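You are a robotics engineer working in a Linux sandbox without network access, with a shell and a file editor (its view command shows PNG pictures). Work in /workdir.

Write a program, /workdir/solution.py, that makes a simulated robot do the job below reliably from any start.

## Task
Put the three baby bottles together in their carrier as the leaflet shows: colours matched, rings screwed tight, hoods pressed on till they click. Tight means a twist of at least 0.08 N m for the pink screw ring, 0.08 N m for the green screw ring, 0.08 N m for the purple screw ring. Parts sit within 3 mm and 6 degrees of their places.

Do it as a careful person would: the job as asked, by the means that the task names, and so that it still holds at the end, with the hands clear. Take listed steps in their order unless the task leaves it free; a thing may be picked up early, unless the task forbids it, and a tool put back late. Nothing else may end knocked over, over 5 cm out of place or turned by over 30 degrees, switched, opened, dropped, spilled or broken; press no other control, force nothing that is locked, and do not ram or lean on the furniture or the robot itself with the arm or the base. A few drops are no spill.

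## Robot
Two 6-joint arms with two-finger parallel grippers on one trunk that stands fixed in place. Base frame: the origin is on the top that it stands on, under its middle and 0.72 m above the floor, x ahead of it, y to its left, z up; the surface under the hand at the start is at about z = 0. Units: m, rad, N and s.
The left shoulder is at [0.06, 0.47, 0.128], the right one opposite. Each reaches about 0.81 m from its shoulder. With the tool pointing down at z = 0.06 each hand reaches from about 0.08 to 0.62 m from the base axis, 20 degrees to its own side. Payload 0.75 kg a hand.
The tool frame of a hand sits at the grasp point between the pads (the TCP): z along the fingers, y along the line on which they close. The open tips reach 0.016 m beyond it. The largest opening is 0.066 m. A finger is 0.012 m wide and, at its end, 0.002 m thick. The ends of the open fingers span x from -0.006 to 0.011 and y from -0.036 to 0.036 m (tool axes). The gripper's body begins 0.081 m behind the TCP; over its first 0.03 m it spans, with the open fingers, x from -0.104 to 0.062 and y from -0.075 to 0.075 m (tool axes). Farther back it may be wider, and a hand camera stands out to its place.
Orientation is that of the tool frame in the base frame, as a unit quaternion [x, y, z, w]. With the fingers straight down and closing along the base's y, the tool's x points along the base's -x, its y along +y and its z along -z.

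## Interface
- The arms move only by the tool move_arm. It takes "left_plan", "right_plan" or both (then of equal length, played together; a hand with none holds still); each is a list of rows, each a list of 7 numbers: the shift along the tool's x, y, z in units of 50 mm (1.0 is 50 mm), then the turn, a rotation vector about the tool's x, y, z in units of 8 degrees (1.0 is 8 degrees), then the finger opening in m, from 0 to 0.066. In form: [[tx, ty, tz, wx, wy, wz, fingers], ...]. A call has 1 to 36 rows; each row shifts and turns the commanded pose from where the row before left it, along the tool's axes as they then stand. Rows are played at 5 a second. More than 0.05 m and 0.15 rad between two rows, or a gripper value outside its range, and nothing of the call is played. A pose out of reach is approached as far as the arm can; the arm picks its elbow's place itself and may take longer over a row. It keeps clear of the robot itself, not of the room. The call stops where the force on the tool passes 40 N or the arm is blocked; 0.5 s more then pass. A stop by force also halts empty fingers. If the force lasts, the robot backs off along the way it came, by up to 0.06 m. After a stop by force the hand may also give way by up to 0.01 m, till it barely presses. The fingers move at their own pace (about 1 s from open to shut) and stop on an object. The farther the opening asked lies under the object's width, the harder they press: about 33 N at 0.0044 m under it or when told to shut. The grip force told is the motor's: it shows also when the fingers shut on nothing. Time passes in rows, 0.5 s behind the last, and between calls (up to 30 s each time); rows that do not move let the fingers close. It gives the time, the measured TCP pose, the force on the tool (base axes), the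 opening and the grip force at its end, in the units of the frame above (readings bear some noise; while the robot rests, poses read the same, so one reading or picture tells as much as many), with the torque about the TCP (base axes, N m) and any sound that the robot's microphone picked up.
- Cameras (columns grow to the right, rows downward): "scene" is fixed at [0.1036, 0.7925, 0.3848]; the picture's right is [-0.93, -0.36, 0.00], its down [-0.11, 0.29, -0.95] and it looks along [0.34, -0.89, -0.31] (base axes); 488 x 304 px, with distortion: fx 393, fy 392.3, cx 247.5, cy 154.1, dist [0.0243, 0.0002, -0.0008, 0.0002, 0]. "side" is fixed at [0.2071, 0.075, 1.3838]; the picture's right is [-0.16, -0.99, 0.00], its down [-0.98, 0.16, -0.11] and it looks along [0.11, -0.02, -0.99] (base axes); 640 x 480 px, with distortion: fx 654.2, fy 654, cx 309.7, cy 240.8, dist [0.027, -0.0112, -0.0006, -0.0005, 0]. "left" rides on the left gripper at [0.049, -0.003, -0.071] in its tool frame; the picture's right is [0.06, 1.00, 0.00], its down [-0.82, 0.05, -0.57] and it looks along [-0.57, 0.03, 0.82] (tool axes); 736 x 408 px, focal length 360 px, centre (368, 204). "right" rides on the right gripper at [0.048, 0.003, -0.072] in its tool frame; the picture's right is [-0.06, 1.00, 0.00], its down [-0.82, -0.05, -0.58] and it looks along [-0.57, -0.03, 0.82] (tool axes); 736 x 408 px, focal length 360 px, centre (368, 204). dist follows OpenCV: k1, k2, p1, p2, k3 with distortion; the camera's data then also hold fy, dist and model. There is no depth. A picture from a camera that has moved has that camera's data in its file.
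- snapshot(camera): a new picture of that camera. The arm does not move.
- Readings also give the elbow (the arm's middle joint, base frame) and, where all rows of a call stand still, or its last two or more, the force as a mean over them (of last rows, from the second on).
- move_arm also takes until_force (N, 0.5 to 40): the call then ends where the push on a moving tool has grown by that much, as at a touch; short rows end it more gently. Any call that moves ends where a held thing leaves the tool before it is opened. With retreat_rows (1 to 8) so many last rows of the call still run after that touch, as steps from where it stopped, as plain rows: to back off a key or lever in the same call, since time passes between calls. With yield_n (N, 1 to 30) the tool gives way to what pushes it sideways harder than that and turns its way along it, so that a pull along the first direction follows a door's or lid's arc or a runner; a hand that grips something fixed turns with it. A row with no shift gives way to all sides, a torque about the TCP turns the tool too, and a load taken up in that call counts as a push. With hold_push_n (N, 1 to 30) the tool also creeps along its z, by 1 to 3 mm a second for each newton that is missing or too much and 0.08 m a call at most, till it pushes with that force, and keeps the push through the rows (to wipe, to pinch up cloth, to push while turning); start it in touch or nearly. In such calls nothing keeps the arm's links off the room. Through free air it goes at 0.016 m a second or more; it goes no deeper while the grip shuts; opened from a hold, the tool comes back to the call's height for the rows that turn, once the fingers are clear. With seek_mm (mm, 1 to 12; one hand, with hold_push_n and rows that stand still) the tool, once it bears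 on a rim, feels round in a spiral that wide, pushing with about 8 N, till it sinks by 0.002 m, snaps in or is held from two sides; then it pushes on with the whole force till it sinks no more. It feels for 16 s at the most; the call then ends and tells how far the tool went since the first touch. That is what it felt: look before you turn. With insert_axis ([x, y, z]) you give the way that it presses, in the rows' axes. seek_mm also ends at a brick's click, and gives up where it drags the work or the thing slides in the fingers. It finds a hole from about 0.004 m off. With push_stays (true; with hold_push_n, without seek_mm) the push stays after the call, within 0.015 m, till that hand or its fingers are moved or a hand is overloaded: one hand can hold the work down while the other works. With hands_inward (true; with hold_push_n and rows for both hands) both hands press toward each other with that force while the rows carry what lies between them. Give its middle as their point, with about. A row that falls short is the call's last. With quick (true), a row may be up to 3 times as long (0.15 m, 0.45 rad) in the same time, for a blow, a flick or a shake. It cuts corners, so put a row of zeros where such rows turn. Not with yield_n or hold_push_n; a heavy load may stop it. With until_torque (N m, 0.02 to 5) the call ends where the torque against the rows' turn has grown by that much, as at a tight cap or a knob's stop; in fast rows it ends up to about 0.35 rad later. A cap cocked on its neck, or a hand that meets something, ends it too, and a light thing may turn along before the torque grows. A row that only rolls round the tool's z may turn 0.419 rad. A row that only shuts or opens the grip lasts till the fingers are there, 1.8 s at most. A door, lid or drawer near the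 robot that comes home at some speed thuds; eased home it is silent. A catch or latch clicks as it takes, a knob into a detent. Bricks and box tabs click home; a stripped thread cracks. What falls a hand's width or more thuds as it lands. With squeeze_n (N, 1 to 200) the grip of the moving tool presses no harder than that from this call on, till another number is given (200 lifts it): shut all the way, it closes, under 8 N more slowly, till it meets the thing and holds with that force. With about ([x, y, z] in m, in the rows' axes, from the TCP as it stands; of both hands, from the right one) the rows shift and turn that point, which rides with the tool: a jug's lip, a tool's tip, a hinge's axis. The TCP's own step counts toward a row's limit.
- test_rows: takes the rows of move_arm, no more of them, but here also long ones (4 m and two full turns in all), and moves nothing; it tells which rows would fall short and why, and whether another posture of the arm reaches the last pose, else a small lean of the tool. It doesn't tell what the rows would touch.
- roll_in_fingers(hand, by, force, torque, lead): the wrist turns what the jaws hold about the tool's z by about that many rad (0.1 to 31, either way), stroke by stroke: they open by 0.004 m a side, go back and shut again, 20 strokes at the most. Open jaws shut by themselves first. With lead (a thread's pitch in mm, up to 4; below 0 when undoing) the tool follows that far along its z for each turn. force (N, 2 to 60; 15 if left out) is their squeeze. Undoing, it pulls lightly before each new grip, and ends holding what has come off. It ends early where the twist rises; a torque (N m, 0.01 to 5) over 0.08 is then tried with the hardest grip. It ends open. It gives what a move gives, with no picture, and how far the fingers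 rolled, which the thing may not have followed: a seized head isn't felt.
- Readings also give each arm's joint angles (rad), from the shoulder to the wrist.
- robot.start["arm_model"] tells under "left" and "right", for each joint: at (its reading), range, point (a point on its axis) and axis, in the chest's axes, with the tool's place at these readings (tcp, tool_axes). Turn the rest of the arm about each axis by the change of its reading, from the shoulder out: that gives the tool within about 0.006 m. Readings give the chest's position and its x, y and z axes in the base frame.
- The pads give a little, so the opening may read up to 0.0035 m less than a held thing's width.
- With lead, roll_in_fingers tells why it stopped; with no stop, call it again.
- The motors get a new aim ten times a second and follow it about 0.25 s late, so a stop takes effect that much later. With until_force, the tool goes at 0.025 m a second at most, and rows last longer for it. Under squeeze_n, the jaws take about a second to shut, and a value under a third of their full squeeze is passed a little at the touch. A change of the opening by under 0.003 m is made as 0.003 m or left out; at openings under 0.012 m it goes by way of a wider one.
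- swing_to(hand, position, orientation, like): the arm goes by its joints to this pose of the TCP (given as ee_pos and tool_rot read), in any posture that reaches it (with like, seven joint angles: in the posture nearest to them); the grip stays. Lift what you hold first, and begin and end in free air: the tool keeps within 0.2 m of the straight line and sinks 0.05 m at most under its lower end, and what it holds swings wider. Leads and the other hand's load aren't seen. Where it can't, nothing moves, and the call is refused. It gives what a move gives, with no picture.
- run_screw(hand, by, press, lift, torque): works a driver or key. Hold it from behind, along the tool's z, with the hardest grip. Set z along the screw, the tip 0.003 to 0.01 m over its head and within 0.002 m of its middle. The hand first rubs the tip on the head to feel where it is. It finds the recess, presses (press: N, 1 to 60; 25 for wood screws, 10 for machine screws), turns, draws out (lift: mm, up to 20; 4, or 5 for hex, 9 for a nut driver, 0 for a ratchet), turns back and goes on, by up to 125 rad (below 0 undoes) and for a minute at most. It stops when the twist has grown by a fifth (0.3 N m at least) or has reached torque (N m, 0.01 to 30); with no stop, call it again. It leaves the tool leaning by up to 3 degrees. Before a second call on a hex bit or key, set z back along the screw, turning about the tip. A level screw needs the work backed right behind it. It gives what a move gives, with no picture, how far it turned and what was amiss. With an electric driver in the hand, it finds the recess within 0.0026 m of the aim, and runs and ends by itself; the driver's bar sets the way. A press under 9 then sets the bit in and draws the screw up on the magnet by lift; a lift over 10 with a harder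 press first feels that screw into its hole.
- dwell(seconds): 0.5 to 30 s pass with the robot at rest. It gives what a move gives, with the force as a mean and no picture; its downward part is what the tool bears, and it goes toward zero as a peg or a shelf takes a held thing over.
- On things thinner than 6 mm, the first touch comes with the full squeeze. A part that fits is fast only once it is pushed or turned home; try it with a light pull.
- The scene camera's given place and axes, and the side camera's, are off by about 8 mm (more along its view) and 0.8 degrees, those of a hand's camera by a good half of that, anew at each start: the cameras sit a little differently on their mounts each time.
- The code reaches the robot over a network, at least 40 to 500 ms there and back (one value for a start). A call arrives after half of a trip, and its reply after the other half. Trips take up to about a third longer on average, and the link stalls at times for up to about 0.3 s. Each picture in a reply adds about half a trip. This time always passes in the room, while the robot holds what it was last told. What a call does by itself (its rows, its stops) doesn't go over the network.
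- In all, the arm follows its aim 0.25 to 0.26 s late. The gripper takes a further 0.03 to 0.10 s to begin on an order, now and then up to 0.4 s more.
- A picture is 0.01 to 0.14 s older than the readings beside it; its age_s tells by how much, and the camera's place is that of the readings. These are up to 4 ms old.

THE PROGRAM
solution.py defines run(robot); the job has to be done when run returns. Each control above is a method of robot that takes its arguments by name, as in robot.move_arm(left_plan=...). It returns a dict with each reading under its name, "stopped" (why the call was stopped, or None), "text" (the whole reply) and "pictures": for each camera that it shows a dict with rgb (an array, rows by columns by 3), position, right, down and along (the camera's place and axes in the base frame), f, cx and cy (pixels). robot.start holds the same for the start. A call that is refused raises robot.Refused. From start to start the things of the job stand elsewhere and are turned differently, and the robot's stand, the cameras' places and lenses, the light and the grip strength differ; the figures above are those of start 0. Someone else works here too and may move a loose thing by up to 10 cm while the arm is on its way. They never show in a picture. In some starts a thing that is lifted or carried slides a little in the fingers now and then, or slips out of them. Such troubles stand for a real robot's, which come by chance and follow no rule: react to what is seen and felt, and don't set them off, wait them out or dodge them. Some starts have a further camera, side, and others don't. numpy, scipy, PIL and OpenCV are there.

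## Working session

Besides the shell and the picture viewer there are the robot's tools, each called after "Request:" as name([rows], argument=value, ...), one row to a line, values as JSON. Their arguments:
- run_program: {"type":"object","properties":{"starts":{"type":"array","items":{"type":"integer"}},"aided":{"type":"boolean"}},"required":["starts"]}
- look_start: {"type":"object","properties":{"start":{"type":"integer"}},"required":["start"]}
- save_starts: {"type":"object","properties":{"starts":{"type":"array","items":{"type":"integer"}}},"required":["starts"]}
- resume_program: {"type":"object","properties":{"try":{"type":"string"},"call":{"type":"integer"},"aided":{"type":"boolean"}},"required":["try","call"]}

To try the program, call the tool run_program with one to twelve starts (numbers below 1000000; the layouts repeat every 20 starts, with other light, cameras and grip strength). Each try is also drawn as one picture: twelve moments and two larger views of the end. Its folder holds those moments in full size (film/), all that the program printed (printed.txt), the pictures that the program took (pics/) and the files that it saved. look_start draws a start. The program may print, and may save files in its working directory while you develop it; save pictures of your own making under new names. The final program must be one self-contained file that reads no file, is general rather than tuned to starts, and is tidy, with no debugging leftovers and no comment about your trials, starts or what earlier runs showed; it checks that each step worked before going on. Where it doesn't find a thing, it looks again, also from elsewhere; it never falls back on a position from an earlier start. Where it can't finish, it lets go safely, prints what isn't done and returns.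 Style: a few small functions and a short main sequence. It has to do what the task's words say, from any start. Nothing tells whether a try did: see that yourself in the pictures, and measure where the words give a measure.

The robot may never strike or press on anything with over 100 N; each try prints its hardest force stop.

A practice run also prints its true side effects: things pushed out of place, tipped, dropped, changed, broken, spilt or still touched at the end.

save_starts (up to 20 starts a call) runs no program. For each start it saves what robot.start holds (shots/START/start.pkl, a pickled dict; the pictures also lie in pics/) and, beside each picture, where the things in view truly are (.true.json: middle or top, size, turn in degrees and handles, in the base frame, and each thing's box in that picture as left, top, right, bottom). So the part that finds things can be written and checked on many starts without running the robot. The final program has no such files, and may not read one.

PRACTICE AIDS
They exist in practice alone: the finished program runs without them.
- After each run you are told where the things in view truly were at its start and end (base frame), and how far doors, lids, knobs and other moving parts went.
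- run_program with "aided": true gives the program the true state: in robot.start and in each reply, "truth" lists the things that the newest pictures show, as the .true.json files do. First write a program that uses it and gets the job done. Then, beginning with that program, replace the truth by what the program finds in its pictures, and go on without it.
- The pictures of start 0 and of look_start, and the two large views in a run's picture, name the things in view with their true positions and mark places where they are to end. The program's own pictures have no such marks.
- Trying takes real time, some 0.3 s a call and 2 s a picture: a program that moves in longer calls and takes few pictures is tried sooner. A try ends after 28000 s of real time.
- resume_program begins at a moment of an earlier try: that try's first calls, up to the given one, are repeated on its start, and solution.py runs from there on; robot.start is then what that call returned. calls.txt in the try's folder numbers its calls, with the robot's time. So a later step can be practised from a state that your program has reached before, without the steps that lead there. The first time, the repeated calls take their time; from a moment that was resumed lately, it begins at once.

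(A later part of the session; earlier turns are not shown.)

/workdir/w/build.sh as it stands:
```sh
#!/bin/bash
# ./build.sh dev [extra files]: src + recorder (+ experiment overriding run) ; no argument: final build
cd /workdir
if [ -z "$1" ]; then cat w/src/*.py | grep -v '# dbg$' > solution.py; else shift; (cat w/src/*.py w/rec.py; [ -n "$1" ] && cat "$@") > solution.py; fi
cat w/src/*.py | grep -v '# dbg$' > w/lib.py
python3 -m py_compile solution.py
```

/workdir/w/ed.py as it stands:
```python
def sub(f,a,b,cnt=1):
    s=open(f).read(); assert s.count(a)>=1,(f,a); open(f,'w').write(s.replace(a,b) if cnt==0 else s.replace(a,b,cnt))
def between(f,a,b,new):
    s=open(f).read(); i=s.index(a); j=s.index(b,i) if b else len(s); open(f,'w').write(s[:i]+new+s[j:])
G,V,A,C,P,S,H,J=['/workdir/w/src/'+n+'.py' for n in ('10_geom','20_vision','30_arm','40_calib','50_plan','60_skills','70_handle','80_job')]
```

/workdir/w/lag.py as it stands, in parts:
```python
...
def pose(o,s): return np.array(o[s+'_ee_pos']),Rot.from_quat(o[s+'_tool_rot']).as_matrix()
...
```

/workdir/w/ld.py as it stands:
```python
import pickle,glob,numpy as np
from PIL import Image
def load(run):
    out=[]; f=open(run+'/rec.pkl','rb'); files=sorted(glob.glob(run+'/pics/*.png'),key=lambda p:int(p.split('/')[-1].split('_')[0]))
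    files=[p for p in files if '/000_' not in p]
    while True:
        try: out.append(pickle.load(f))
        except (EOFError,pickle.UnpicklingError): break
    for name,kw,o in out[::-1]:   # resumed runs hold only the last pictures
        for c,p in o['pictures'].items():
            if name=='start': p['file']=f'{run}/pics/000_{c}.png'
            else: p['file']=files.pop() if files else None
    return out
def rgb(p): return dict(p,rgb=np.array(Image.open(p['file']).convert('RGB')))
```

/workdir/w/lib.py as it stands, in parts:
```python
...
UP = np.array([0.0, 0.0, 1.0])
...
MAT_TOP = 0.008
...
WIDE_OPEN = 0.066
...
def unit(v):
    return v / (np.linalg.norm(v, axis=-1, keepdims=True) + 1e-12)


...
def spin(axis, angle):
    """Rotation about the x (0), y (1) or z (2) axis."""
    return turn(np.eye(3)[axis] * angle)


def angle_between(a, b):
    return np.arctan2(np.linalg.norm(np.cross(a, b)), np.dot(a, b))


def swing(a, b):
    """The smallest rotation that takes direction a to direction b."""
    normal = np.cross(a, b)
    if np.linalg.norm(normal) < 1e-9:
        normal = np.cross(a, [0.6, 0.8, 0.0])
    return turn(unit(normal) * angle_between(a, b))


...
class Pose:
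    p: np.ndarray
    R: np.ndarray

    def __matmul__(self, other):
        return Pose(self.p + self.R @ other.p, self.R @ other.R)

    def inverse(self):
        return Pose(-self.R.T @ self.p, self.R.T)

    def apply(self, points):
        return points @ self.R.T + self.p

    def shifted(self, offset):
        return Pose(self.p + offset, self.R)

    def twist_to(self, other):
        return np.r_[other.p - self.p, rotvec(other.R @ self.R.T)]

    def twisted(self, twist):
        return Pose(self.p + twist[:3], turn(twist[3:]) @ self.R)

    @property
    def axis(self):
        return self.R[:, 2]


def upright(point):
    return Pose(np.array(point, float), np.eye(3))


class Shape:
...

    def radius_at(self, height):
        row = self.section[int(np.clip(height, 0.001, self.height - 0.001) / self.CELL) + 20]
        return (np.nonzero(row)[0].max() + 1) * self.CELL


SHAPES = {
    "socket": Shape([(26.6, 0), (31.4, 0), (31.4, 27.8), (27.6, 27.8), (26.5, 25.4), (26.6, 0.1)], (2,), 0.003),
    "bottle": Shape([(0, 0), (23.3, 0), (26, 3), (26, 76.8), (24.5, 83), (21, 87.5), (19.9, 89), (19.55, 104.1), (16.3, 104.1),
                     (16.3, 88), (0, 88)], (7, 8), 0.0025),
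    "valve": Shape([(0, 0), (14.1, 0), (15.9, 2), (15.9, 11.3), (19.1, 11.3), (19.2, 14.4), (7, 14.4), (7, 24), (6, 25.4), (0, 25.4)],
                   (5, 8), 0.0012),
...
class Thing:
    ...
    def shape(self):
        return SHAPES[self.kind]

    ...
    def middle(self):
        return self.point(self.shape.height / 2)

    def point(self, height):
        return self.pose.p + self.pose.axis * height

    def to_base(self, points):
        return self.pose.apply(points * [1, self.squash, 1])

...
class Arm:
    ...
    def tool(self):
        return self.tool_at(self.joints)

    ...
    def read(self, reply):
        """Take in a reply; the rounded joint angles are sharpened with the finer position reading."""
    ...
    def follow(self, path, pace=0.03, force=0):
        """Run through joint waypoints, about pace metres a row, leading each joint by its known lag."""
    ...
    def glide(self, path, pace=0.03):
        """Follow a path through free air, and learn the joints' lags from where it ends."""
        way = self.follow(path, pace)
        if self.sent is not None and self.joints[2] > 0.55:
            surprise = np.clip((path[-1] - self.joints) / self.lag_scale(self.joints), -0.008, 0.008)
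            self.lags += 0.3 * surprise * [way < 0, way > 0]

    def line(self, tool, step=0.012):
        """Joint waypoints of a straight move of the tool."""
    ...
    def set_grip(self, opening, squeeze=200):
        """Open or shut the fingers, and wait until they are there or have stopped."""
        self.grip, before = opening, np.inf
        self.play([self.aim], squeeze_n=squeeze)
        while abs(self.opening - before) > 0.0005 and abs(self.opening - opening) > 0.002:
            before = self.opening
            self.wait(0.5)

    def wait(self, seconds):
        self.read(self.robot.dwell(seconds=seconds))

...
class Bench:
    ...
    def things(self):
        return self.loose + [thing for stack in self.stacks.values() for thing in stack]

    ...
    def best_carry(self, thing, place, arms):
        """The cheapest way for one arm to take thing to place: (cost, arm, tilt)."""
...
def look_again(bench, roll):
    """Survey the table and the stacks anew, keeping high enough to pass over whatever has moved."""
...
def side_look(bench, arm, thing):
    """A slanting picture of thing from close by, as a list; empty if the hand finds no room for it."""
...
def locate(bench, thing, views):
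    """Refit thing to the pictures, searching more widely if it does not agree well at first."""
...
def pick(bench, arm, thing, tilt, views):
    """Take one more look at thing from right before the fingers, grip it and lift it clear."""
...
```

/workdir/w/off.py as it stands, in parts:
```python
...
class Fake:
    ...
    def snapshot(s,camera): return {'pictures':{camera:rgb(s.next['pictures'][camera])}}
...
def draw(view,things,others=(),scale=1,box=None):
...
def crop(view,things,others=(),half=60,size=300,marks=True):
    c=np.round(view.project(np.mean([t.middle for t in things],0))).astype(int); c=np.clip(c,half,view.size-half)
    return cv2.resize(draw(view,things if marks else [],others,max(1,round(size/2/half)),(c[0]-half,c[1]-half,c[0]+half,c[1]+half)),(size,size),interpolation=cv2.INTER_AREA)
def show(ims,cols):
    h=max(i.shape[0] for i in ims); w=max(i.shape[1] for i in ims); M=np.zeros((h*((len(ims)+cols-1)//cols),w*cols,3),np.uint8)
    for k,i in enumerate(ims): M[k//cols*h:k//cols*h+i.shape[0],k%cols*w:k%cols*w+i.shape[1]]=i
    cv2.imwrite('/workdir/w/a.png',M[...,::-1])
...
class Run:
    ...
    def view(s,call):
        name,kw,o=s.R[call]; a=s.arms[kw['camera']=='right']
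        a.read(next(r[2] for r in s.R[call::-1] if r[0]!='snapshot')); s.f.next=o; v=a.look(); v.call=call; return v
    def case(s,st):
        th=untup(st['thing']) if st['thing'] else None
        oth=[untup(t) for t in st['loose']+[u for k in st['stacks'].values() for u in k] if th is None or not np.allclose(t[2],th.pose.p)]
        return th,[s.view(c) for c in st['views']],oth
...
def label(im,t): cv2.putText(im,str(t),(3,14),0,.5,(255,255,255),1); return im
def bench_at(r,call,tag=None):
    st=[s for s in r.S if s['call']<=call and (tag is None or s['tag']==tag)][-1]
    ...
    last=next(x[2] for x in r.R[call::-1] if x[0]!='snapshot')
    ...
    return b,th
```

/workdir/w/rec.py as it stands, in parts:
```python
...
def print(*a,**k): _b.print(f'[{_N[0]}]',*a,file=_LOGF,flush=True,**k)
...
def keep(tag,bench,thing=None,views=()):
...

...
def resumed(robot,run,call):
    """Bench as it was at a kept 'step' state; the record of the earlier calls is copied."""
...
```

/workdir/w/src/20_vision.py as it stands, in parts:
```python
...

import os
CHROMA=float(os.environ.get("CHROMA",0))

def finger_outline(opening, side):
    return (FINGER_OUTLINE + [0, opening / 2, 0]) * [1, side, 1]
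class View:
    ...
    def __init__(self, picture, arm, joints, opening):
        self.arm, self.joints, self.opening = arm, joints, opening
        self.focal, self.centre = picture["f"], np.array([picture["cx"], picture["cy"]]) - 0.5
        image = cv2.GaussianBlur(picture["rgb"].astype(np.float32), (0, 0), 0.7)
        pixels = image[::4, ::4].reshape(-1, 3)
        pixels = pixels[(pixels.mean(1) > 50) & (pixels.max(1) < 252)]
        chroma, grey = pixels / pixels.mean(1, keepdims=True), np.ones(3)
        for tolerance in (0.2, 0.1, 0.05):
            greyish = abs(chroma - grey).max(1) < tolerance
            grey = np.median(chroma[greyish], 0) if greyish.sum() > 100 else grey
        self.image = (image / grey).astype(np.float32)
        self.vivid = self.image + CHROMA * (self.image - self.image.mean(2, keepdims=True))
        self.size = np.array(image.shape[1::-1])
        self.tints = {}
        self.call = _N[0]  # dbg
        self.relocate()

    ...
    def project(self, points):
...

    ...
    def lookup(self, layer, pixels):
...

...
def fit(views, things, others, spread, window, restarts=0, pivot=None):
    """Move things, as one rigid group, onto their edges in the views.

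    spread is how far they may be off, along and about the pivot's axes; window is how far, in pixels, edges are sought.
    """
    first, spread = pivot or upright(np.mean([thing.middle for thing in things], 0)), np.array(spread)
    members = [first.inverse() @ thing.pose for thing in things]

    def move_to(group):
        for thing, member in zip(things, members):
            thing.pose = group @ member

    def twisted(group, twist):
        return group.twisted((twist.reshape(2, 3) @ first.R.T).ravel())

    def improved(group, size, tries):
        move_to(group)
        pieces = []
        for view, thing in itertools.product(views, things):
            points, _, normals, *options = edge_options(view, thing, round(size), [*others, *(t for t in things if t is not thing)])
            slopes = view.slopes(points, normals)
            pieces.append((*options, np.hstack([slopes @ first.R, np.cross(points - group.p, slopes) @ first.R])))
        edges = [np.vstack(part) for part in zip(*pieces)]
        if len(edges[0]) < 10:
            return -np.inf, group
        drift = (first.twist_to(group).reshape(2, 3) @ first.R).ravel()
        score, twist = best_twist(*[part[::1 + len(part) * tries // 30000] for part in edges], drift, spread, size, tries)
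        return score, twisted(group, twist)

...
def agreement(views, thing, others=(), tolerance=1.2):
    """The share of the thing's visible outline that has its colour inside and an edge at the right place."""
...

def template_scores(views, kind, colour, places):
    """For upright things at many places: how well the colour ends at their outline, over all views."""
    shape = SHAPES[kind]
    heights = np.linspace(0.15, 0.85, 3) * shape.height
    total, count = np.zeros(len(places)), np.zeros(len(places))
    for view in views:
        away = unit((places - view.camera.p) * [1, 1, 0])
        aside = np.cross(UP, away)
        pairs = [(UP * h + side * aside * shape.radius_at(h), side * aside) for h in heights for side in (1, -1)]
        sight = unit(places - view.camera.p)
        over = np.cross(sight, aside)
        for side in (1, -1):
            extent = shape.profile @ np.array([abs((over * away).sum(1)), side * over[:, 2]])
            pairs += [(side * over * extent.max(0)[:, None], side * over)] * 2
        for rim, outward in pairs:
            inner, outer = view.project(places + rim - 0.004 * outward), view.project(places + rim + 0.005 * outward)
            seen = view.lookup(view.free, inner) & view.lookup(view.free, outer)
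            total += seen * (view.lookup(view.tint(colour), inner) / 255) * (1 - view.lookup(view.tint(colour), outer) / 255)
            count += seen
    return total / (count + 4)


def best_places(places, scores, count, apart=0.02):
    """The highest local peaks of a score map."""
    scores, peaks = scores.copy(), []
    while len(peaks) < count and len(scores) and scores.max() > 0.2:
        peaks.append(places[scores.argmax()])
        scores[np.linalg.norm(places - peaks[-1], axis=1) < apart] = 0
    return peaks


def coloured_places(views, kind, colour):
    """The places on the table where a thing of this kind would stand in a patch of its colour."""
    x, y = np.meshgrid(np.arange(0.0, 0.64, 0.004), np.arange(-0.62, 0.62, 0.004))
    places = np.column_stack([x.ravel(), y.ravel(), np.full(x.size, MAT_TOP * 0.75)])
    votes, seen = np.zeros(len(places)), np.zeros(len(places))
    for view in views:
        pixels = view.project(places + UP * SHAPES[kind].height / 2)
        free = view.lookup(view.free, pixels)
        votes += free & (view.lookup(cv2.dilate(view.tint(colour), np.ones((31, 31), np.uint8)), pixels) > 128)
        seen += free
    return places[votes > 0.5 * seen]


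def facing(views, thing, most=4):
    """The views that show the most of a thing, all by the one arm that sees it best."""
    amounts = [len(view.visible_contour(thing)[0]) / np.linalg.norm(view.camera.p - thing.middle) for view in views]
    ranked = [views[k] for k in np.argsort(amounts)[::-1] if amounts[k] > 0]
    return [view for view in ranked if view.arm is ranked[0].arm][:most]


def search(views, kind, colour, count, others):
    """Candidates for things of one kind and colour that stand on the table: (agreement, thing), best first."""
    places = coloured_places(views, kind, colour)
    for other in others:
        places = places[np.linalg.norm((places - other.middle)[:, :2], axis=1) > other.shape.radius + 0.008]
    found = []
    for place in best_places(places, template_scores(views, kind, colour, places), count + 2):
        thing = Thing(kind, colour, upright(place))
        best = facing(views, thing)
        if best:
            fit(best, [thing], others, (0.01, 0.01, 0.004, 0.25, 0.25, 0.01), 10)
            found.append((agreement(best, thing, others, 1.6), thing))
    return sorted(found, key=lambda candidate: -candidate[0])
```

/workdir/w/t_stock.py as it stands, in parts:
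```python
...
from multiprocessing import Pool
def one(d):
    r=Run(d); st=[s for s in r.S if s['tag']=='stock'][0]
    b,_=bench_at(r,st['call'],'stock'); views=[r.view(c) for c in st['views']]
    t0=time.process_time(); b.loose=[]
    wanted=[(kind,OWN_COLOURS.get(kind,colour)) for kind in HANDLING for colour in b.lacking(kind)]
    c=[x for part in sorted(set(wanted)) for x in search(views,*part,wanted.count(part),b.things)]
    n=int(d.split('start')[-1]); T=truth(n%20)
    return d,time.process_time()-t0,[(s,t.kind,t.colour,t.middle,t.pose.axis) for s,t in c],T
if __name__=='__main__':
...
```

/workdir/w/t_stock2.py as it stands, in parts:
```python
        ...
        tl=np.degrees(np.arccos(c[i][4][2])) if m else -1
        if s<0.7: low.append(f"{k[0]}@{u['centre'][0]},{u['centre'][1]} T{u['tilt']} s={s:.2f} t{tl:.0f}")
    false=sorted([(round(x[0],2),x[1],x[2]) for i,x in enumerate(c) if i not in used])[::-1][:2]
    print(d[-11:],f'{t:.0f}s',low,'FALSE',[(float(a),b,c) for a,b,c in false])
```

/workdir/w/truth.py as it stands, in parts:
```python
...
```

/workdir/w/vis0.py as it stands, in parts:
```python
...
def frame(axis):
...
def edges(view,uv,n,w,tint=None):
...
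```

```bash
cd /workdir/w; export OMP_NUM_THREADS=1; for g in 0 1; do echo CHROMA $g; CHROMA=$g timeout 280 python3 t_loc.py o$g bottle,valve,teat,ring 3; done; python3 - <<'E'
import pickle,numpy as np
for a,b in (('0','1'),('o0','o1')):
    A=pickle.load(open(f'/tmp/loc{a}.pkl','rb')); B=pickle.load(open(f'/tmp/loc{b}.pkl','rb'))
    B={o[:2]:o for o in B}
    for kind in sorted({o[2] for o in A}):
        d=np.array([np.subtract(B[o[:2]][8:],o[8:]) for o in A if o[2]==kind and o[:2] in B])
        print(kind,len(d),'mean',np.median(d,0).round(2),'xy',np.percentile(np.hypot(d[:,0],d[:,1]),[50,90,100]).round(2))
E
```

```text
CHROMA 0
('bottle', 'green', np.False_) 17 score [0.81 0.84 0.9 ] tilt [0.3 0.6 0.6] z [ 7.6  8.8 16.5]
('bottle', 'pink', np.False_) 20 score [0.9  0.9  0.93] tilt [0.3 0.4 0.5] z [ 7.2  8.5 16.4]
('bottle', 'purple', np.False_) 35 score [0.82 0.86 0.91] tilt [0.3 0.4 1. ] z [ 8.3  8.7 16.2]
('ring', 'green', np.False_) 12 score [0.93 0.93 0.96] tilt [0.2 0.4 0.4] z [7.8 8.5 9.4]
('ring', 'green', np.True_) 10 score [0.78 0.82 0.87] tilt [0.3 0.8 0.8] z [108.9 113.3 113.9]
('ring', 'pink', np.False_) 24 score [0.92 0.93 0.95] tilt [0.2 0.4 0.4] z [7.5 8.7 9.3]
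('ring', 'pink', np.True_) 5 score [0.87 0.87 0.88] tilt [0.4 0.8 0.8] z [109.8 110.  114.4]
('ring', 'purple', np.False_) 6 score [0.94 0.95 0.95] tilt [0.2 0.5 0.6] z [ 8.7  9.1 10.4]
('ring', 'purple', np.True_) 7 score [0.78 0.82 0.89] tilt [0.3 0.6 0.9] z [109.3 113.9 115.2]
('teat', 'amber', np.False_) 11 score [0.79 0.8  0.83] tilt [0.2 0.4 0.5] z [8.3 8.5 9.1]
('teat', 'amber', np.True_) 15 score [0.91 0.92 0.93] tilt [0.2 0.4 0.7] z [122.7 123.1 123.7]
('valve', 'blue', np.False_) 15 score [0.83 0.85 0.89] tilt [0.1 0.4 0.5] z [7.9 8.7 9.1]
('valve', 'blue', np.True_) 8 score [0.82 0.86 0.92] tilt [0.3 0.4 0.4] z [108.7 109.  109.5]
CHROMA 1
('bottle', 'green', np.False_) 17 score [0.81 0.87 0.91] tilt [0.3 0.6 0.8] z [ 7.6  8.7 16.4]
('bottle', 'pink', np.False_) 20 score [0.91 0.92 0.94] tilt [0.3 0.4 0.5] z [ 7.2  8.5 16.4]
('bottle', 'purple', np.False_) 35 score [0.83 0.87 0.92] tilt [0.3 0.4 1. ] z [ 8.3  8.7 16.2]
('ring', 'green', np.False_) 12 score [0.93 0.94 0.96] tilt [0.2 0.4 0.5] z [7.7 8.5 9.4]
('ring', 'green', np.True_) 10 score [0.81 0.82 0.88] tilt [0.3 1.2 5.5] z [109.1 113.5 114. ]
('ring', 'pink', np.False_) 24 score [0.92 0.93 0.94] tilt [0.2 0.4 0.4] z [7.5 8.7 9.3]
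('ring', 'pink', np.True_) 5 score [0.89 0.89 0.9 ] tilt [0.4 0.8 0.8] z [109.8 110.  114.4]
('ring', 'purple', np.False_) 6 score [0.95 0.95 0.96] tilt [0.2 0.5 0.5] z [ 8.7  9.1 10.5]
('ring', 'purple', np.True_) 7 score [0.83 0.85 0.91] tilt [0.3 0.8 0.9] z [109.4 113.9 115.3]
('teat', 'amber', np.False_) 11 score [0.88 0.88 0.91] tilt [0.2 0.4 0.5] z [8.3 8.5 9.1]
('teat', 'amber', np.True_) 15 score [0.93 0.93 0.94] tilt [0.2 0.5 0.6] z [122.8 123.1 123.7]
('valve', 'blue', np.False_) 15 score [0.84 0.85 0.88] tilt [0.1 0.4 0.5] z [7.9 8.8 9.1]
('valve', 'blue', np.True_) 8 score [0.83 0.88 0.92] tilt [0.3 0.3 0.4] z [108.7 109.  109.4]
hood 189 mean [-0.02  0.    0.01] xy [0.11 0.89 2.79]
bottle 72 mean [ 0.01 -0.   -0.02] xy [0.02 0.08 0.3 ]
ring 64 mean [-0.   -0.    0.02] xy [0.03 0.11 0.63]
teat 26 mean [0.   0.01 0.01] xy [0.04 0.1  0.14]
valve 23 mean [-0.    0.    0.01] xy [0.01 0.03 0.07]
```

```bash
cd /workdir/w; python3 - <<'E'
from ed import *
sub(V,'''import os
CHROMA=float(os.environ.get("CHROMA",0))

''','')
sub(V,"self.vivid = self.image + CHROMA * (self.image - self.image.mean(2, keepdims=True))","self.vivid = 2 * self.image - self.image.mean(2, keepdims=True)")
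E
cat xs.py | head -30; cat x6.py | head -30
cat > x_drop.py <<'E'

def run(robot):
    bench=resumed(robot,'026_start16',58)
    try:
        for kind in ('hood','ring','teat','valve','bottle'):
            for thing in [t for t in bench.loose if t.kind==kind][:2 if kind!='bottle' else 1]:
              try:
                cost,arm,tilt=bench.best_carry(thing,thing.pose,bench.arms)
                views=side_look(bench,arm,thing); locate(bench,thing,views)
                home=thing.pose
                pick(bench,arm,thing,tilt,views)
                arm.glide(arm.line(arm.tool.shifted(UP*(0.11 if kind!='bottle' else 0.04))),0.02)
                way=np.cross(UP,unit((arm.tool.p-arm.shoulder)*[1,1,0]))
                arm.glide(arm.line(arm.tool.shifted(-way*0.07)),0.02)
                arm.grip=min(arm.opening+0.012,0.066)
                try: arm.follow(arm.line(arm.tool.shifted(way*0.1),0.024),0.025)
                except Trouble as t: print('T',t)
                arm.held=None; thing.hold=None; thing.squash=1; thing.pose=home; bench.loose.append(thing)
                arm.wait(1); arm.set_grip(WIDE_OPEN)
                v=side_look(bench,arm,thing); keep('dropped',bench,thing,v)
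                print('DROPPED',thing.name,[(t['name'],t['centre'],t['tilt']) for t in bench.robot.snapshot(camera=arm.side).get('truth',[]) if kind in t['name']])
              except Trouble as t: print('T',t)
        look_again(bench,0)
        keep('step',bench)
    except Exception: print(traceback.format_exc())
E
./build.sh dev w/x_drop.py; grep -n ' 58\b' /workdir/runs/026_start16/calls.txt | head -3
```

```text
def status(arm,tag,place,local=np.zeros(3)):
    t=arm.tool; r=arm.reply
    print('  ',tag,mm(t.apply(local)-place),deg(t.axis,-UP),'roll',round(np.degrees(arm.joints[5])),'lag',mm(arm.aim[5]-arm.joints[5]),'F',r[f'{arm.side}_contact_force'],'Tz',r[f'{arm.side}_wrist_torque'][2],'open',mm(arm.opening),r[f'{arm.side}_grip_force'],r['stopped'] or '',end=' ')

def tell(robot,camera,y):
    o=robot.snapshot(camera=camera); T=o.get('truth',[]); T=T['things'] if isinstance(T,dict) else T
    D={t['name'].split()[-1]:t for t in T if abs(t['centre'][0]-.385)<.02 and abs(t['centre'][1]-y)<.02}
    _b.print('||',' | '.join(f"{k} {[round(c*1000) for c in t['centre']]} {t['yaw']:.0f} t{t['tilt']}" for k,t in D.items() if k in ('ring','bottle','hood')),'rel',(D['bottle']['yaw']-D['ring']['yaw'])%360 if 'ring' in D and 'bottle' in D else '',file=_LOGF,flush=True)

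def roll_to(arm,degrees,step=12):
    a=arm.aim.copy(); b=a.copy(); b[5]=np.radians(degrees); n=int(abs(b[5]-a[5])/np.radians(step))+1
    arm.play([a+(b-a)*(k+1)/n for k in range(n)]+[b])

def run(robot):
    bench=resumed(robot,'015_start0',493); robot=bench.robot
    try:
        arm=bench.arms[1]; thing=arm.held; foot=thing.hold.p; arm.sent=arm.aim.copy()
        seat=np.r_[bench.stacks['purple'][1].pose.p[:2],0.126]+[0.0005,0.0003,0]
        rnd=np.random.default_rng(1); level=carried_to(arm,arm.tool,seat)
        def hood():
            T=robot.snapshot(camera='right')['truth']; T=T['things'] if isinstance(T,dict) else T
            t=next(t for t in T if t['name']=='purple bottle hood'); return [round(c*1000) for c in t['centre']],t['tilt']
        def go(heading,h):
            R=spin(2,np.radians(heading))@level.R
            arm.glide(arm.line(Pose(seat+UP*h-R@foot,R)),0.02)
        for k in range(14):
            off=np.r_[rnd.uniform(-.0015,.0015,2),0]
            arm.trim(foot,seat+off+UP*0.0075); log=[mm(arm.tool.apply(foot)-seat)]
            arm.set_grip(0.053); log.append(hood())
            foot=grip_on('hood',0).inverse().p
            for heading in (0,90,45,-45,0,90):
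                if log[-1][1]<=1 and log[-1][0][2]<=151: break
                go(heading,0.0); 
                for side in (1,-1,0): arm.nudge(foot,seat+arm.tool.R[:,1]*side*0.004)
                log.append(hood())
            print(*log)
            arm.set_grip(0.06); go(0,0.002); arm.trim(foot,seat+UP*0.002); arm.set_grip(0,15); go(0,0.011)
    except Exception: print(traceback.format_exc())
37:37 58.9 s move_arm
```

Request:
resume_program(try="026_start16", call=58, aided=true)

```text
start 16: the program ran to its end; ended at 367 s after 199 calls; force stops 0; side effects: none; picture: runs/027_start16/film.png
truly, at the start (base frame, m): pink baby bottle middle [0.402, 0.304, 0.06], turned -161.0 degrees; air valve middle [0.236, 0.231, 0.021], turned 162.0 degrees; rubber teat middle [0.294, 0.246, 0.029], turned -90.0 degrees; green baby bottle middle [0.524, 0.305, 0.06], turned -47.0 degrees; air valve middle [0.192, 0.078, 0.017], turned -107.0 degrees; rubber teat middle [0.148, -0.016, 0.021], turned -134.0 degrees; purple baby bottle middle [0.351, 0.171, 0.06], turned -92.0 degrees; air valve middle [0.249, 0.17, 0.021], turned 97.0 degrees; rubber teat middle [0.281, -0.014, 0.029], turned -33.0 degrees; pink screw ring middle [0.526, -0.223, 0.02], turned 82.0 degrees; pink bottle hood middle [0.55, -0.34, 0.031], turned 87.0 degrees; green screw ring middle [0.364, -0.194, 0.02], turned 86.0 degrees; green bottle hood middle [0.394, -0.287, 0.031], turned -30.0 degrees; purple screw ring middle [0.186, -0.178, 0.016], turned 11.0 degrees; purple bottle hood middle [0.218, -0.306, 0.031], turned -8.0 degrees; bottle carrier middle [0.385, -0.01, 0.026], turned -90.0 degrees
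truly, at the end (base frame, m): pink baby bottle middle [0.402, 0.304, 0.06], turned -161.0 degrees; air valve middle [0.246, 0.131, 0.021], turned 162.0 degrees; rubber teat middle [0.294, 0.246, 0.029], turned -90.0 degrees; green baby bottle middle [0.524, 0.305, 0.06], turned -47.0 degrees; air valve middle [0.192, 0.078, 0.017], turned -107.0 degrees; rubber teat middle [0.218, -0.032, 0.029], turned -131.0 degrees; purple baby bottle middle [0.327, 0.197, 0.034], turned -21.0 degrees; air valve middle [0.18, 0.134, 0.013], turned 94.0 degrees; rubber teat middle [0.344, -0.043, 0.037], turned -34.0 degrees; pink screw ring middle [0.635, -0.291, 0.012], turned 90.0 degrees; pink bottle hood middle [0.565, -0.414, 0.023], turned 86.0 degrees; green screw ring middle [0.412, -0.245, 0.02], turned 85.0 degrees; green bottle hood middle [0.428, -0.391, 0.025], turned 1.0 degrees; purple screw ring middle [0.186, -0.178, 0.016], turned 11.0 degrees; purple bottle hood middle [0.218, -0.306, 0.031], turned -8.0 degrees; bottle carrier middle [0.385, -0.01, 0.026], turned -90.0 degrees
```

```bash
cd /workdir; grep 'DROPPED\|T the\|TEXT\|missing\|Traceback' runs/027_start16/log.txt | cut -c1-300; cd w; cat > t.py <<'E'
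from off import *
r=Run('027_start16'); st=[s for s in r.S if s['tag']=='stock'][-1]
vs=[r.view(c) for c in st['views']]
show([label(draw(v,[]),v.call)[::2,::2] for v in vs],3)
E
python3 t.py
```

```text
[72]    TEXT move_arm heard: thud
[77] DROPPED pink hood [('pink bottle hood', [0.565, -0.414, 0.023], 0), ('green bottle hood', [0.394, -0.287, 0.031], 0), ('purple bottle hood', [0.218, -0.306, 0.031], 0)]
[92]    TEXT move_arm heard: thud
[97] DROPPED green hood [('pink bottle hood', [0.565, -0.414, 0.023], 0), ('green bottle hood', [0.428, -0.391, 0.025], 90), ('purple bottle hood', [0.218, -0.306, 0.031], 0)]
[110]    TEXT move_arm heard: thud
[115] DROPPED pink ring [('pink screw ring', [0.635, -0.291, 0.012], 180), ('green screw ring', [0.364, -0.194, 0.02], 0), ('purple screw ring', [0.186, -0.178, 0.016], 11)]
[128]    TEXT move_arm heard: thud
[133] DROPPED green ring [('pink screw ring', [0.635, -0.291, 0.012], 180), ('green screw ring', [0.412, -0.245, 0.02], 0), ('purple screw ring', [0.186, -0.178, 0.016], 11)]
[147]    TEXT move_arm heard: thud
[152] DROPPED amber teat [('rubber teat', [0.294, 0.246, 0.029], 0), ('rubber teat', [0.218, -0.032, 0.029], 0), ('rubber teat', [0.281, -0.014, 0.029], 0)]
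[171]    TEXT move_arm heard: thud
[176] DROPPED amber teat [('rubber teat', [0.294, 0.246, 0.029], 0), ('rubber teat', [0.218, -0.032, 0.029], 0), ('rubber teat', [0.344, -0.043, 0.037], 0)]
[190]    TEXT move_arm heard: thud
[195] DROPPED blue valve [('air valve', [0.236, 0.231, 0.021], 0), ('air valve', [0.192, 0.078, 0.017], 20), ('air valve', [0.18, 0.134, 0.013], 0)]
[209]    TEXT move_arm heard: thud
[214] DROPPED blue valve [('air valve', [0.246, 0.131, 0.021], 0), ('air valve', [0.192, 0.078, 0.017], 20), ('air valve', [0.18, 0.134, 0.013], 0)]
[232] DROPPED purple bottle [('pink baby bottle', [0.402, 0.304, 0.06], 0), ('green baby bottle', [0.524, 0.305, 0.06], 0), ('purple baby bottle', [0.327, 0.197, 0.034], 90), ('pink bottle hood', [0.565, -0.414, 0.023], 0), ('green bottle hood', [0.428, -0.391, 0.025], 90), ('purple bottle hood', [0
[257] missing [('bottle', 'purple')]
```

View /workdir/w/a.png

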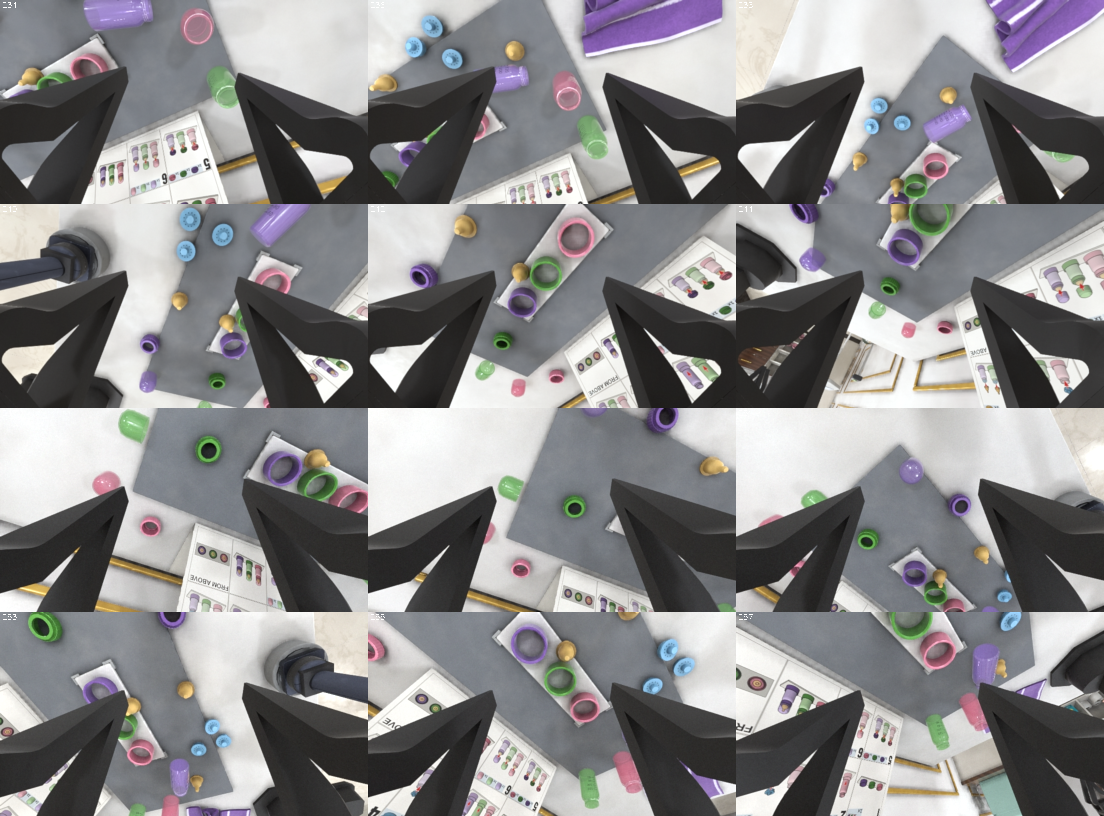

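```bash
cd /workdir/w; python3 - <<'E'
from ed import *
sub(G,'''    def radius_at(self, height):''','''    def extent(self, cosine):
        """How far the part reaches from the middle of its foot in a direction that has this cosine with its axis."""
        return (self.profile @ [np.sqrt(max(1 - cosine ** 2, 0)), cosine]).max()

    def resting(self, spot, tilt, heading):
        """The part's pose with its middle over spot and its lowest point level with it, tilted toward heading (degrees)."""
        R = spin(2, np.radians(heading)) @ spin(1, np.radians(tilt))
        return Pose(spot - R[:, 2] * [1, 1, 0] * self.height / 2 + UP * self.extent(-R[2, 2]), R)

    def radius_at(self, height):''')
sub(G,'''    def point(self, height):''','''    @property
    def tilt(self):
        """Of its axis from upright, in degrees."""
        return np.degrees(angle_between(self.pose.axis, UP))

    def point(self, height):''')
sub(V,'''    first, spread = pivot or upright(np.mean([thing.middle for thing in things], 0)), np.array(spread)
''','''    first = pivot or Pose(np.mean([thing.middle for thing in things], 0), swing(UP, things[0].pose.axis))
    spread = np.array(spread)
''')
sub(V,'''def template_scores(''','''def fit_any_way_up(views, thing, others):
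    """Fit a thing that may stand, lean, lie or be upside down on the table about where it is; its agreement."""
    spot, results = np.r_[thing.middle[:2], MAT_TOP * 0.6], []
    for tilt, heading in [(0, 0), (180, 0), *itertools.product((35, 90, 125), range(0, 360, 45))]:
        thing.pose = thing.shape.resting(spot, tilt, heading)
        for size in (1, 0.4):
            fit(views, [thing], others, size * np.array([0.012, 0.012, 0.012, 0.35, 0.35, 0.01]), 20 * size)
        results.append((agreement(views, thing, others, 1.6), thing.pose))
    score, thing.pose = max(results, key=lambda result: result[0])
    return score


def template_scores(''')
E
./build.sh dev; cat > t.py <<'E'
from off import *
r=Run('027_start16'); st=[s for s in r.S if s['tag']=='stock'][-1]
b,_=bench_at(r,st['call'],'stock'); views=[r.view(c) for c in st['views']]; b.loose=[]
ims=[]
for kind,col,n in (('bottle','purple',1),('ring','pink',1),('hood','green',1),('valve','blue',3)):
    for s,t in search(views,kind,col,n,b.things):
        t0=time.process_time(); p=t.middle; vs=facing(views,t); s2=fit_any_way_up(vs,t,b.things)
        print(t.name,round(s,2),p,'->',round(s2,2),t.middle,round(t.tilt),round(time.process_time()-t0,1))
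for st in r.S:
    if st['tag']=='dropped':
        th,vs,oth=r.case(st)
        if (th.kind,th.colour) not in (('bottle','purple'),('ring','pink'),('hood','green')): continue
        c={'bottle':[0.327,0.197,0.008],'ring':[0.635,-0.291,0],'hood':[0.428,-0.391,0]}[th.kind]
        th.pose=upright(c); fit(vs,[th],oth,(0.012,0.012,0.008,0.4,0.4,0.01),16,30); s=agreement(vs,th,oth,2); tl=th.tilt; ims.append(crop(vs[0],[th],oth,half=100))
        th.pose=upright(c); s2=fit_any_way_up(vs,th,oth); print('side',th.name,s,tl,'->',s2,th.middle,th.tilt); ims.append(crop(vs[0],[th],oth,half=100))
show(ims,4)
E
python3 t.py
```

```text
purple bottle 0.51 [0.2234 0.4492 0.0582] -> 0.65 [0.2306 0.4508 0.0517] 149 1.1
purple bottle 0.33 [ 0.1866 -0.1836  0.063 ] -> 0.48 [ 0.1875 -0.195   0.0307] 142 2.4
purple bottle 0.26 [ 0.215  -0.3127  0.0581] -> 0.36 [ 0.2164 -0.3148  0.0565] 171 1.5
pink ring 0.72 [ 0.6327 -0.2957  0.0165] -> 0.95 [ 0.6334 -0.2957  0.0106] 179 2.7
pink ring 0.58 [0.4013 0.3009 0.0173] -> 0.75 [0.4    0.3007 0.0117] 150 2.6
pink ring 0.53 [ 0.5689 -0.4207  0.0174] -> 0.64 [ 0.5626 -0.4156  0.0102] 127 1.6
green hood 0.9 [ 0.4109 -0.2486  0.0143] -> 0.91 [ 0.4104 -0.247   0.0163] 44 2.7
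green hood 0.67 [ 0.4269 -0.3955  0.0214] -> 0.98 [ 0.4265 -0.3951  0.024 ] 88 3.2
green hood 0.66 [0.5259 0.3011 0.0321] -> 0.75 [0.5181 0.3011 0.041 ] 8 2.4
blue valve 0.91 [0.2464 0.1281 0.0218] -> 0.91 [0.2464 0.1282 0.0219] 1 3.0
blue valve 0.9 [0.1798 0.1315 0.0145] -> 0.9 [0.1798 0.1315 0.0145] 1 2.9
blue valve 0.8 [0.1919 0.0753 0.0178] -> 0.8 [0.1918 0.0754 0.0176] 20 2.6
side green hood 0.5506607929515418 21.213538566893725 -> 0.9240506329113924 [ 0.4262 -0.3946  0.0254] 89.19781214989928
side pink ring 0.21052631578947367 0.6626725149623531 -> 0.1111111111111111 [ 0.6349 -0.2913  0.0282] 124.6540196556804
side purple bottle 0.4473684210526316 41.03752686797705 -> 0.6421052631578947 [0.324  0.2022 0.0435] 125.24392796939823
```

View /workdir/w/a.png

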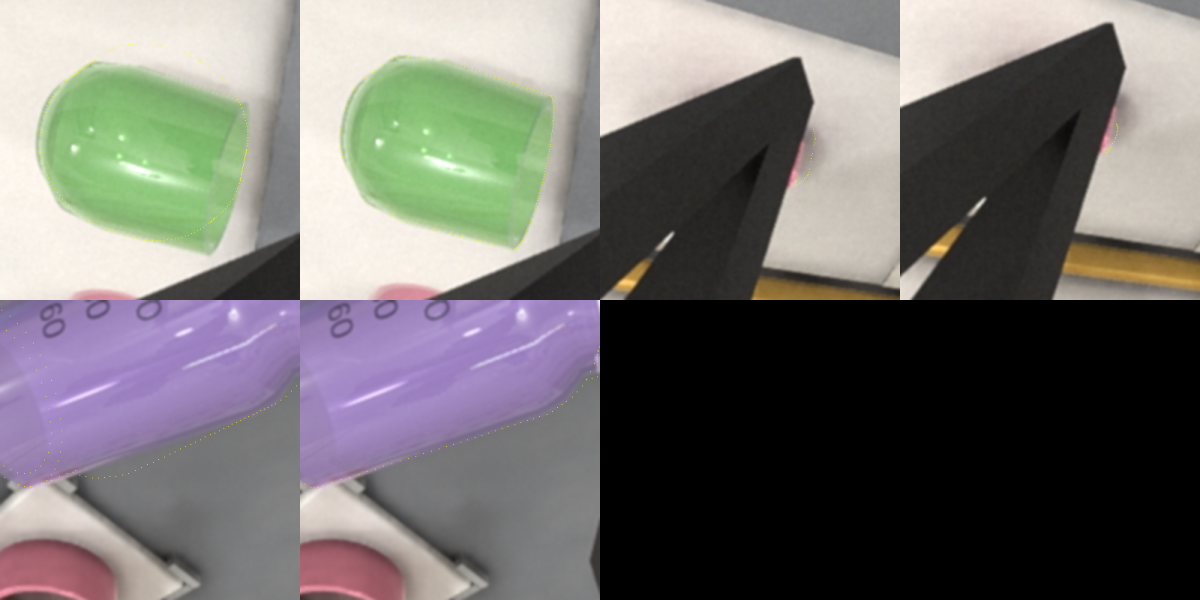

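```bash
cd /workdir/w; python3 - <<'E'
from ed import *
between(G,'    def extent(self, cosine):','    def radius_at(','''    def farthest(self, directions):
        """The part's farthest points in these directions, all in its own frame."""
        level = directions * [1, 1, 0]
        corner = self.profile[np.argmax(np.stack([np.linalg.norm(level, axis=-1), directions[..., 2]], -1) @ self.profile.T, -1)]
        return unit(level) * corner[..., :1] + UP * corner[..., 1:]

    def resting(self, spot, tilt, heading):
        """The part's pose with its middle over spot and its lowest point level with it, tilted toward heading (degrees)."""
        R = spin(2, np.radians(heading)) @ spin(1, np.radians(tilt))
        return Pose(spot - R[:, 2] * [1, 1, 0] * self.height / 2 - UP * (R[2] @ self.farthest(-R[2])), R)

''')
sub(G,'''    def to_base(self, points):''','''    def farthest(self, directions):
        return self.pose.apply(self.shape.farthest(directions @ self.pose.R))

    def to_base(self, points):''')
between(V,'def template_scores(','def best_places(','''def template_scores(views, thing, places):
    """With thing shifted by each of these places: how well its colour ends at its outline, over all views."""
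    total = count = 0
    angles = np.radians([-50, -10, 10, 50, 90, 130, 170, 190, 230, 270])[:, None, None]
    for view in views:
        sight = unit(places + thing.middle - view.camera.p)
        aside = unit(np.cross(sight, thing.pose.axis))
        outward = np.cos(angles) * aside + np.sin(angles) * np.cross(aside, sight)
        rim = places + thing.farthest(outward)
        inner, outer = view.project(rim - 0.004 * outward), view.project(rim + 0.005 * outward)
        seen, tint = view.lookup(view.free, inner) & view.lookup(view.free, outer), view.tint(thing.colour)
        total += (seen * (view.lookup(tint, inner) / 255) * (1 - view.lookup(tint, outer) / 255)).sum(0)
        count += seen.sum(0)
    return total / (count + 4)


''')
between(V,'def coloured_places(','def facing(','''def coloured_places(views, thing):
    """The places on the table that would put thing in a patch of its colour, if it were shifted by them."""
    x, y = np.meshgrid(np.arange(0.0, 0.7, 0.004), np.arange(-0.62, 0.62, 0.004))
    places = np.column_stack([x.ravel(), y.ravel(), np.full(x.size, MAT_TOP * 0.75)])
    votes, seen = np.zeros(len(places)), np.zeros(len(places))
    for view in views:
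        pixels = view.project(places + thing.middle)
        free = view.lookup(view.free, pixels)
        votes += free & (view.lookup(cv2.dilate(view.tint(thing.colour), np.ones((31, 31), np.uint8)), pixels) > 128)
        seen += free
    return places[votes > 0.5 * seen]


''')
between(V,'def search(',None,'''def search(views, kind, colour, count, others, fallen=False):
    """Candidates for things of one kind and colour that stand on the table, or else rest on it anyhow: (agreement, thing)."""
    ways = [(90, 0), (90, 45), (90, 90), (90, 135), (180, 0)] if fallen else [(0, 0)]
    models = [Thing(kind, colour, SHAPES[kind].resting(np.zeros(3), *way)) for way in ways]
    places, found = coloured_places(views, models[0]), []
    for other in others:
        places = places[np.linalg.norm((places - other.middle)[:, :2], axis=1) > other.shape.radius + 0.008]
    for place in best_places(places, np.max([template_scores(views, model, places) for model in models], 0), count + 2):
        thing = replace(models[0], pose=models[0].pose.shifted(place))
        best = facing(views, thing)
        if fallen:
            fit_any_way_up(best, thing, others)
        else:
            fit(best, [thing], others, (0.01, 0.01, 0.004, 0.25, 0.25, 0.01), 10)
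        found.append((agreement(best, thing, others, 1.6), thing))
    return found
''')
sub(V,'''        edges = [np.vstack(part) for part in zip(*pieces)]
        if len(edges[0]) < 10:
''','''        edges = [np.vstack(part) for part in zip(*pieces)]
        if not edges or len(edges[0]) < 10:
''')
E
./build.sh dev; python3 - <<'E'
import re
s=open('t_stock.py').read()
s=s.replace("[(s,t.kind,t.colour,t.middle,t.pose.axis) for s,t in c]","[(s,t.kind,t.colour,t.middle,t.pose.axis,t.farthest(-UP)[2],filled(facing(views,t),t)) for s,t in c]")
s=s.replace("def one(d):","""def filled(views,t):
    pts=np.array([t.point(h) for h in np.linspace(0.1,0.9,5)*t.shape.height]); a=b=0
    for v in views:
        px=v.project(pts); f=v.lookup(v.free,px); a+=(f&(v.lookup(v.tint(t.colour),px)>100)).sum(); b+=f.sum()
    return a/max(b,1)
def one(d):""")
open('t_stock.py','w').write(s)
s=open('t_stock2.py').read()
s=s.replace("(round(x[0],2),x[1],x[2]) for","(round(x[0],2),x[1],f'{x[2]} z{x[5]*1000:.0f} f{x[6]:.2f}') for")
s=s.replace("        if s<0.7:","        if m: TR.append((k[0],c[i][5]*1000,c[i][6]))\n        if s<0.7:").replace("kinds={","TR=[]\nkinds={")
s+="for k in kinds: a=np.array([t[1:] for t in TR if t[0]==k]); print(k,a.min(0).round(2),a.max(0).round(2))\n"
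open('t_stock2.py','w').write(s)
E
OMP_NUM_THREADS=1 python3 t_stock.py >/dev/null; python3 t_stock2.py
```

```text
/023_start0 8s [] FALSE [(0.72, 'hood', 'purple z5 f0.20'), (0.71, 'hood', 'pink z1 f1.00')]
/023_start1 8s [] FALSE [(0.94, 'hood', 'purple z-3 f0.00'), (0.7, 'hood', 'pink z13 f1.00')]
024_start10 8s [] FALSE [(0.81, 'hood', 'green z7 f0.00'), (0.73, 'ring', 'purple z24 f1.00')]
024_start11 8s [] FALSE [(0.89, 'hood', 'purple z4 f0.00'), (0.68, 'hood', 'green z8 f0.25')]
/024_start2 8s [] FALSE [(0.78, 'hood', 'purple z-10 f0.95'), (0.77, 'hood', 'pink z8 f0.25')]
/024_start3 8s [] FALSE [(0.74, 'hood', 'pink z15 f1.00'), (0.66, 'hood', 'purple z6 f1.00')]
/024_start4 8s ['teat@0.195,-0.079 T23 s=0.70 t12'] FALSE [(0.8, 'hood', 'green z12 f1.00'), (0.67, 'hood', 'pink z6 f0.40')]
/024_start5 8s [] FALSE [(0.63, 'hood', 'purple z2 f0.00'), (0.63, 'hood', 'purple z11 f1.00')]
/024_start6 7s ['bottle@0.323,0.325 T0 s=0.68 t1', 'valve@0.198,0.011 T35 s=0.68 t17'] FALSE [(0.76, 'hood', 'purple z7 f1.00'), (0.7, 'hood', 'pink z11 f1.00')]
/024_start7 8s [] FALSE [(0.78, 'hood', 'green z-12 f0.20'), (0.69, 'hood', 'purple z7 f1.00')]
/024_start8 8s [] FALSE [(0.7, 'hood', 'green z5 f0.25'), (0.68, 'hood', 'purple z1 f0.00')]
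/024_start9 9s ['valve@0.197,-0.065 T28 s=0.65 t9'] FALSE [(0.87, 'hood', 'green z-12 f0.50'), (0.67, 'hood', 'purple z7 f1.00')]
026_start12 8s ['valve@0.198,0.117 T35 s=0.70 t31'] FALSE [(0.86, 'hood', 'purple z6 f0.00'), (0.68, 'ring', 'purple z0 f1.00')]
026_start13 8s [] FALSE [(0.93, 'hood', 'purple z-14 f0.00'), (0.68, 'hood', 'green z8 f1.00')]
026_start14 8s [] FALSE [(0.8, 'hood', 'purple z-7 f0.00'), (0.77, 'hood', 'pink z6 f0.70')]
026_start15 8s [] FALSE [(0.76, 'hood', 'purple z7 f1.00'), (0.74, 'hood', 'purple z-8 f0.30')]
026_start16 8s [] FALSE [(0.71, 'ring', 'purple z-1 f1.00'), (0.68, 'hood', 'green z9 f1.00')]
026_start17 8s ['teat@0.195,0.016 T22 s=0.69 t11', 'valve@0.198,0.285 T36 s=0.58 t4'] FALSE [(0.73, 'hood', 'green z6 f1.00'), (0.69, 'ring', 'purple z22 f1.00')]
bottle [4.25 0.85] [9.41 1.  ]
valve [-0.4  1. ] [10.43  1.  ]
teat [-1.55  1.  ] [10.46  1.  ]
ring [-0.18  0.  ] [10.49  0.95]
hood [-8.84  0.93] [8.77 1.  ]
```

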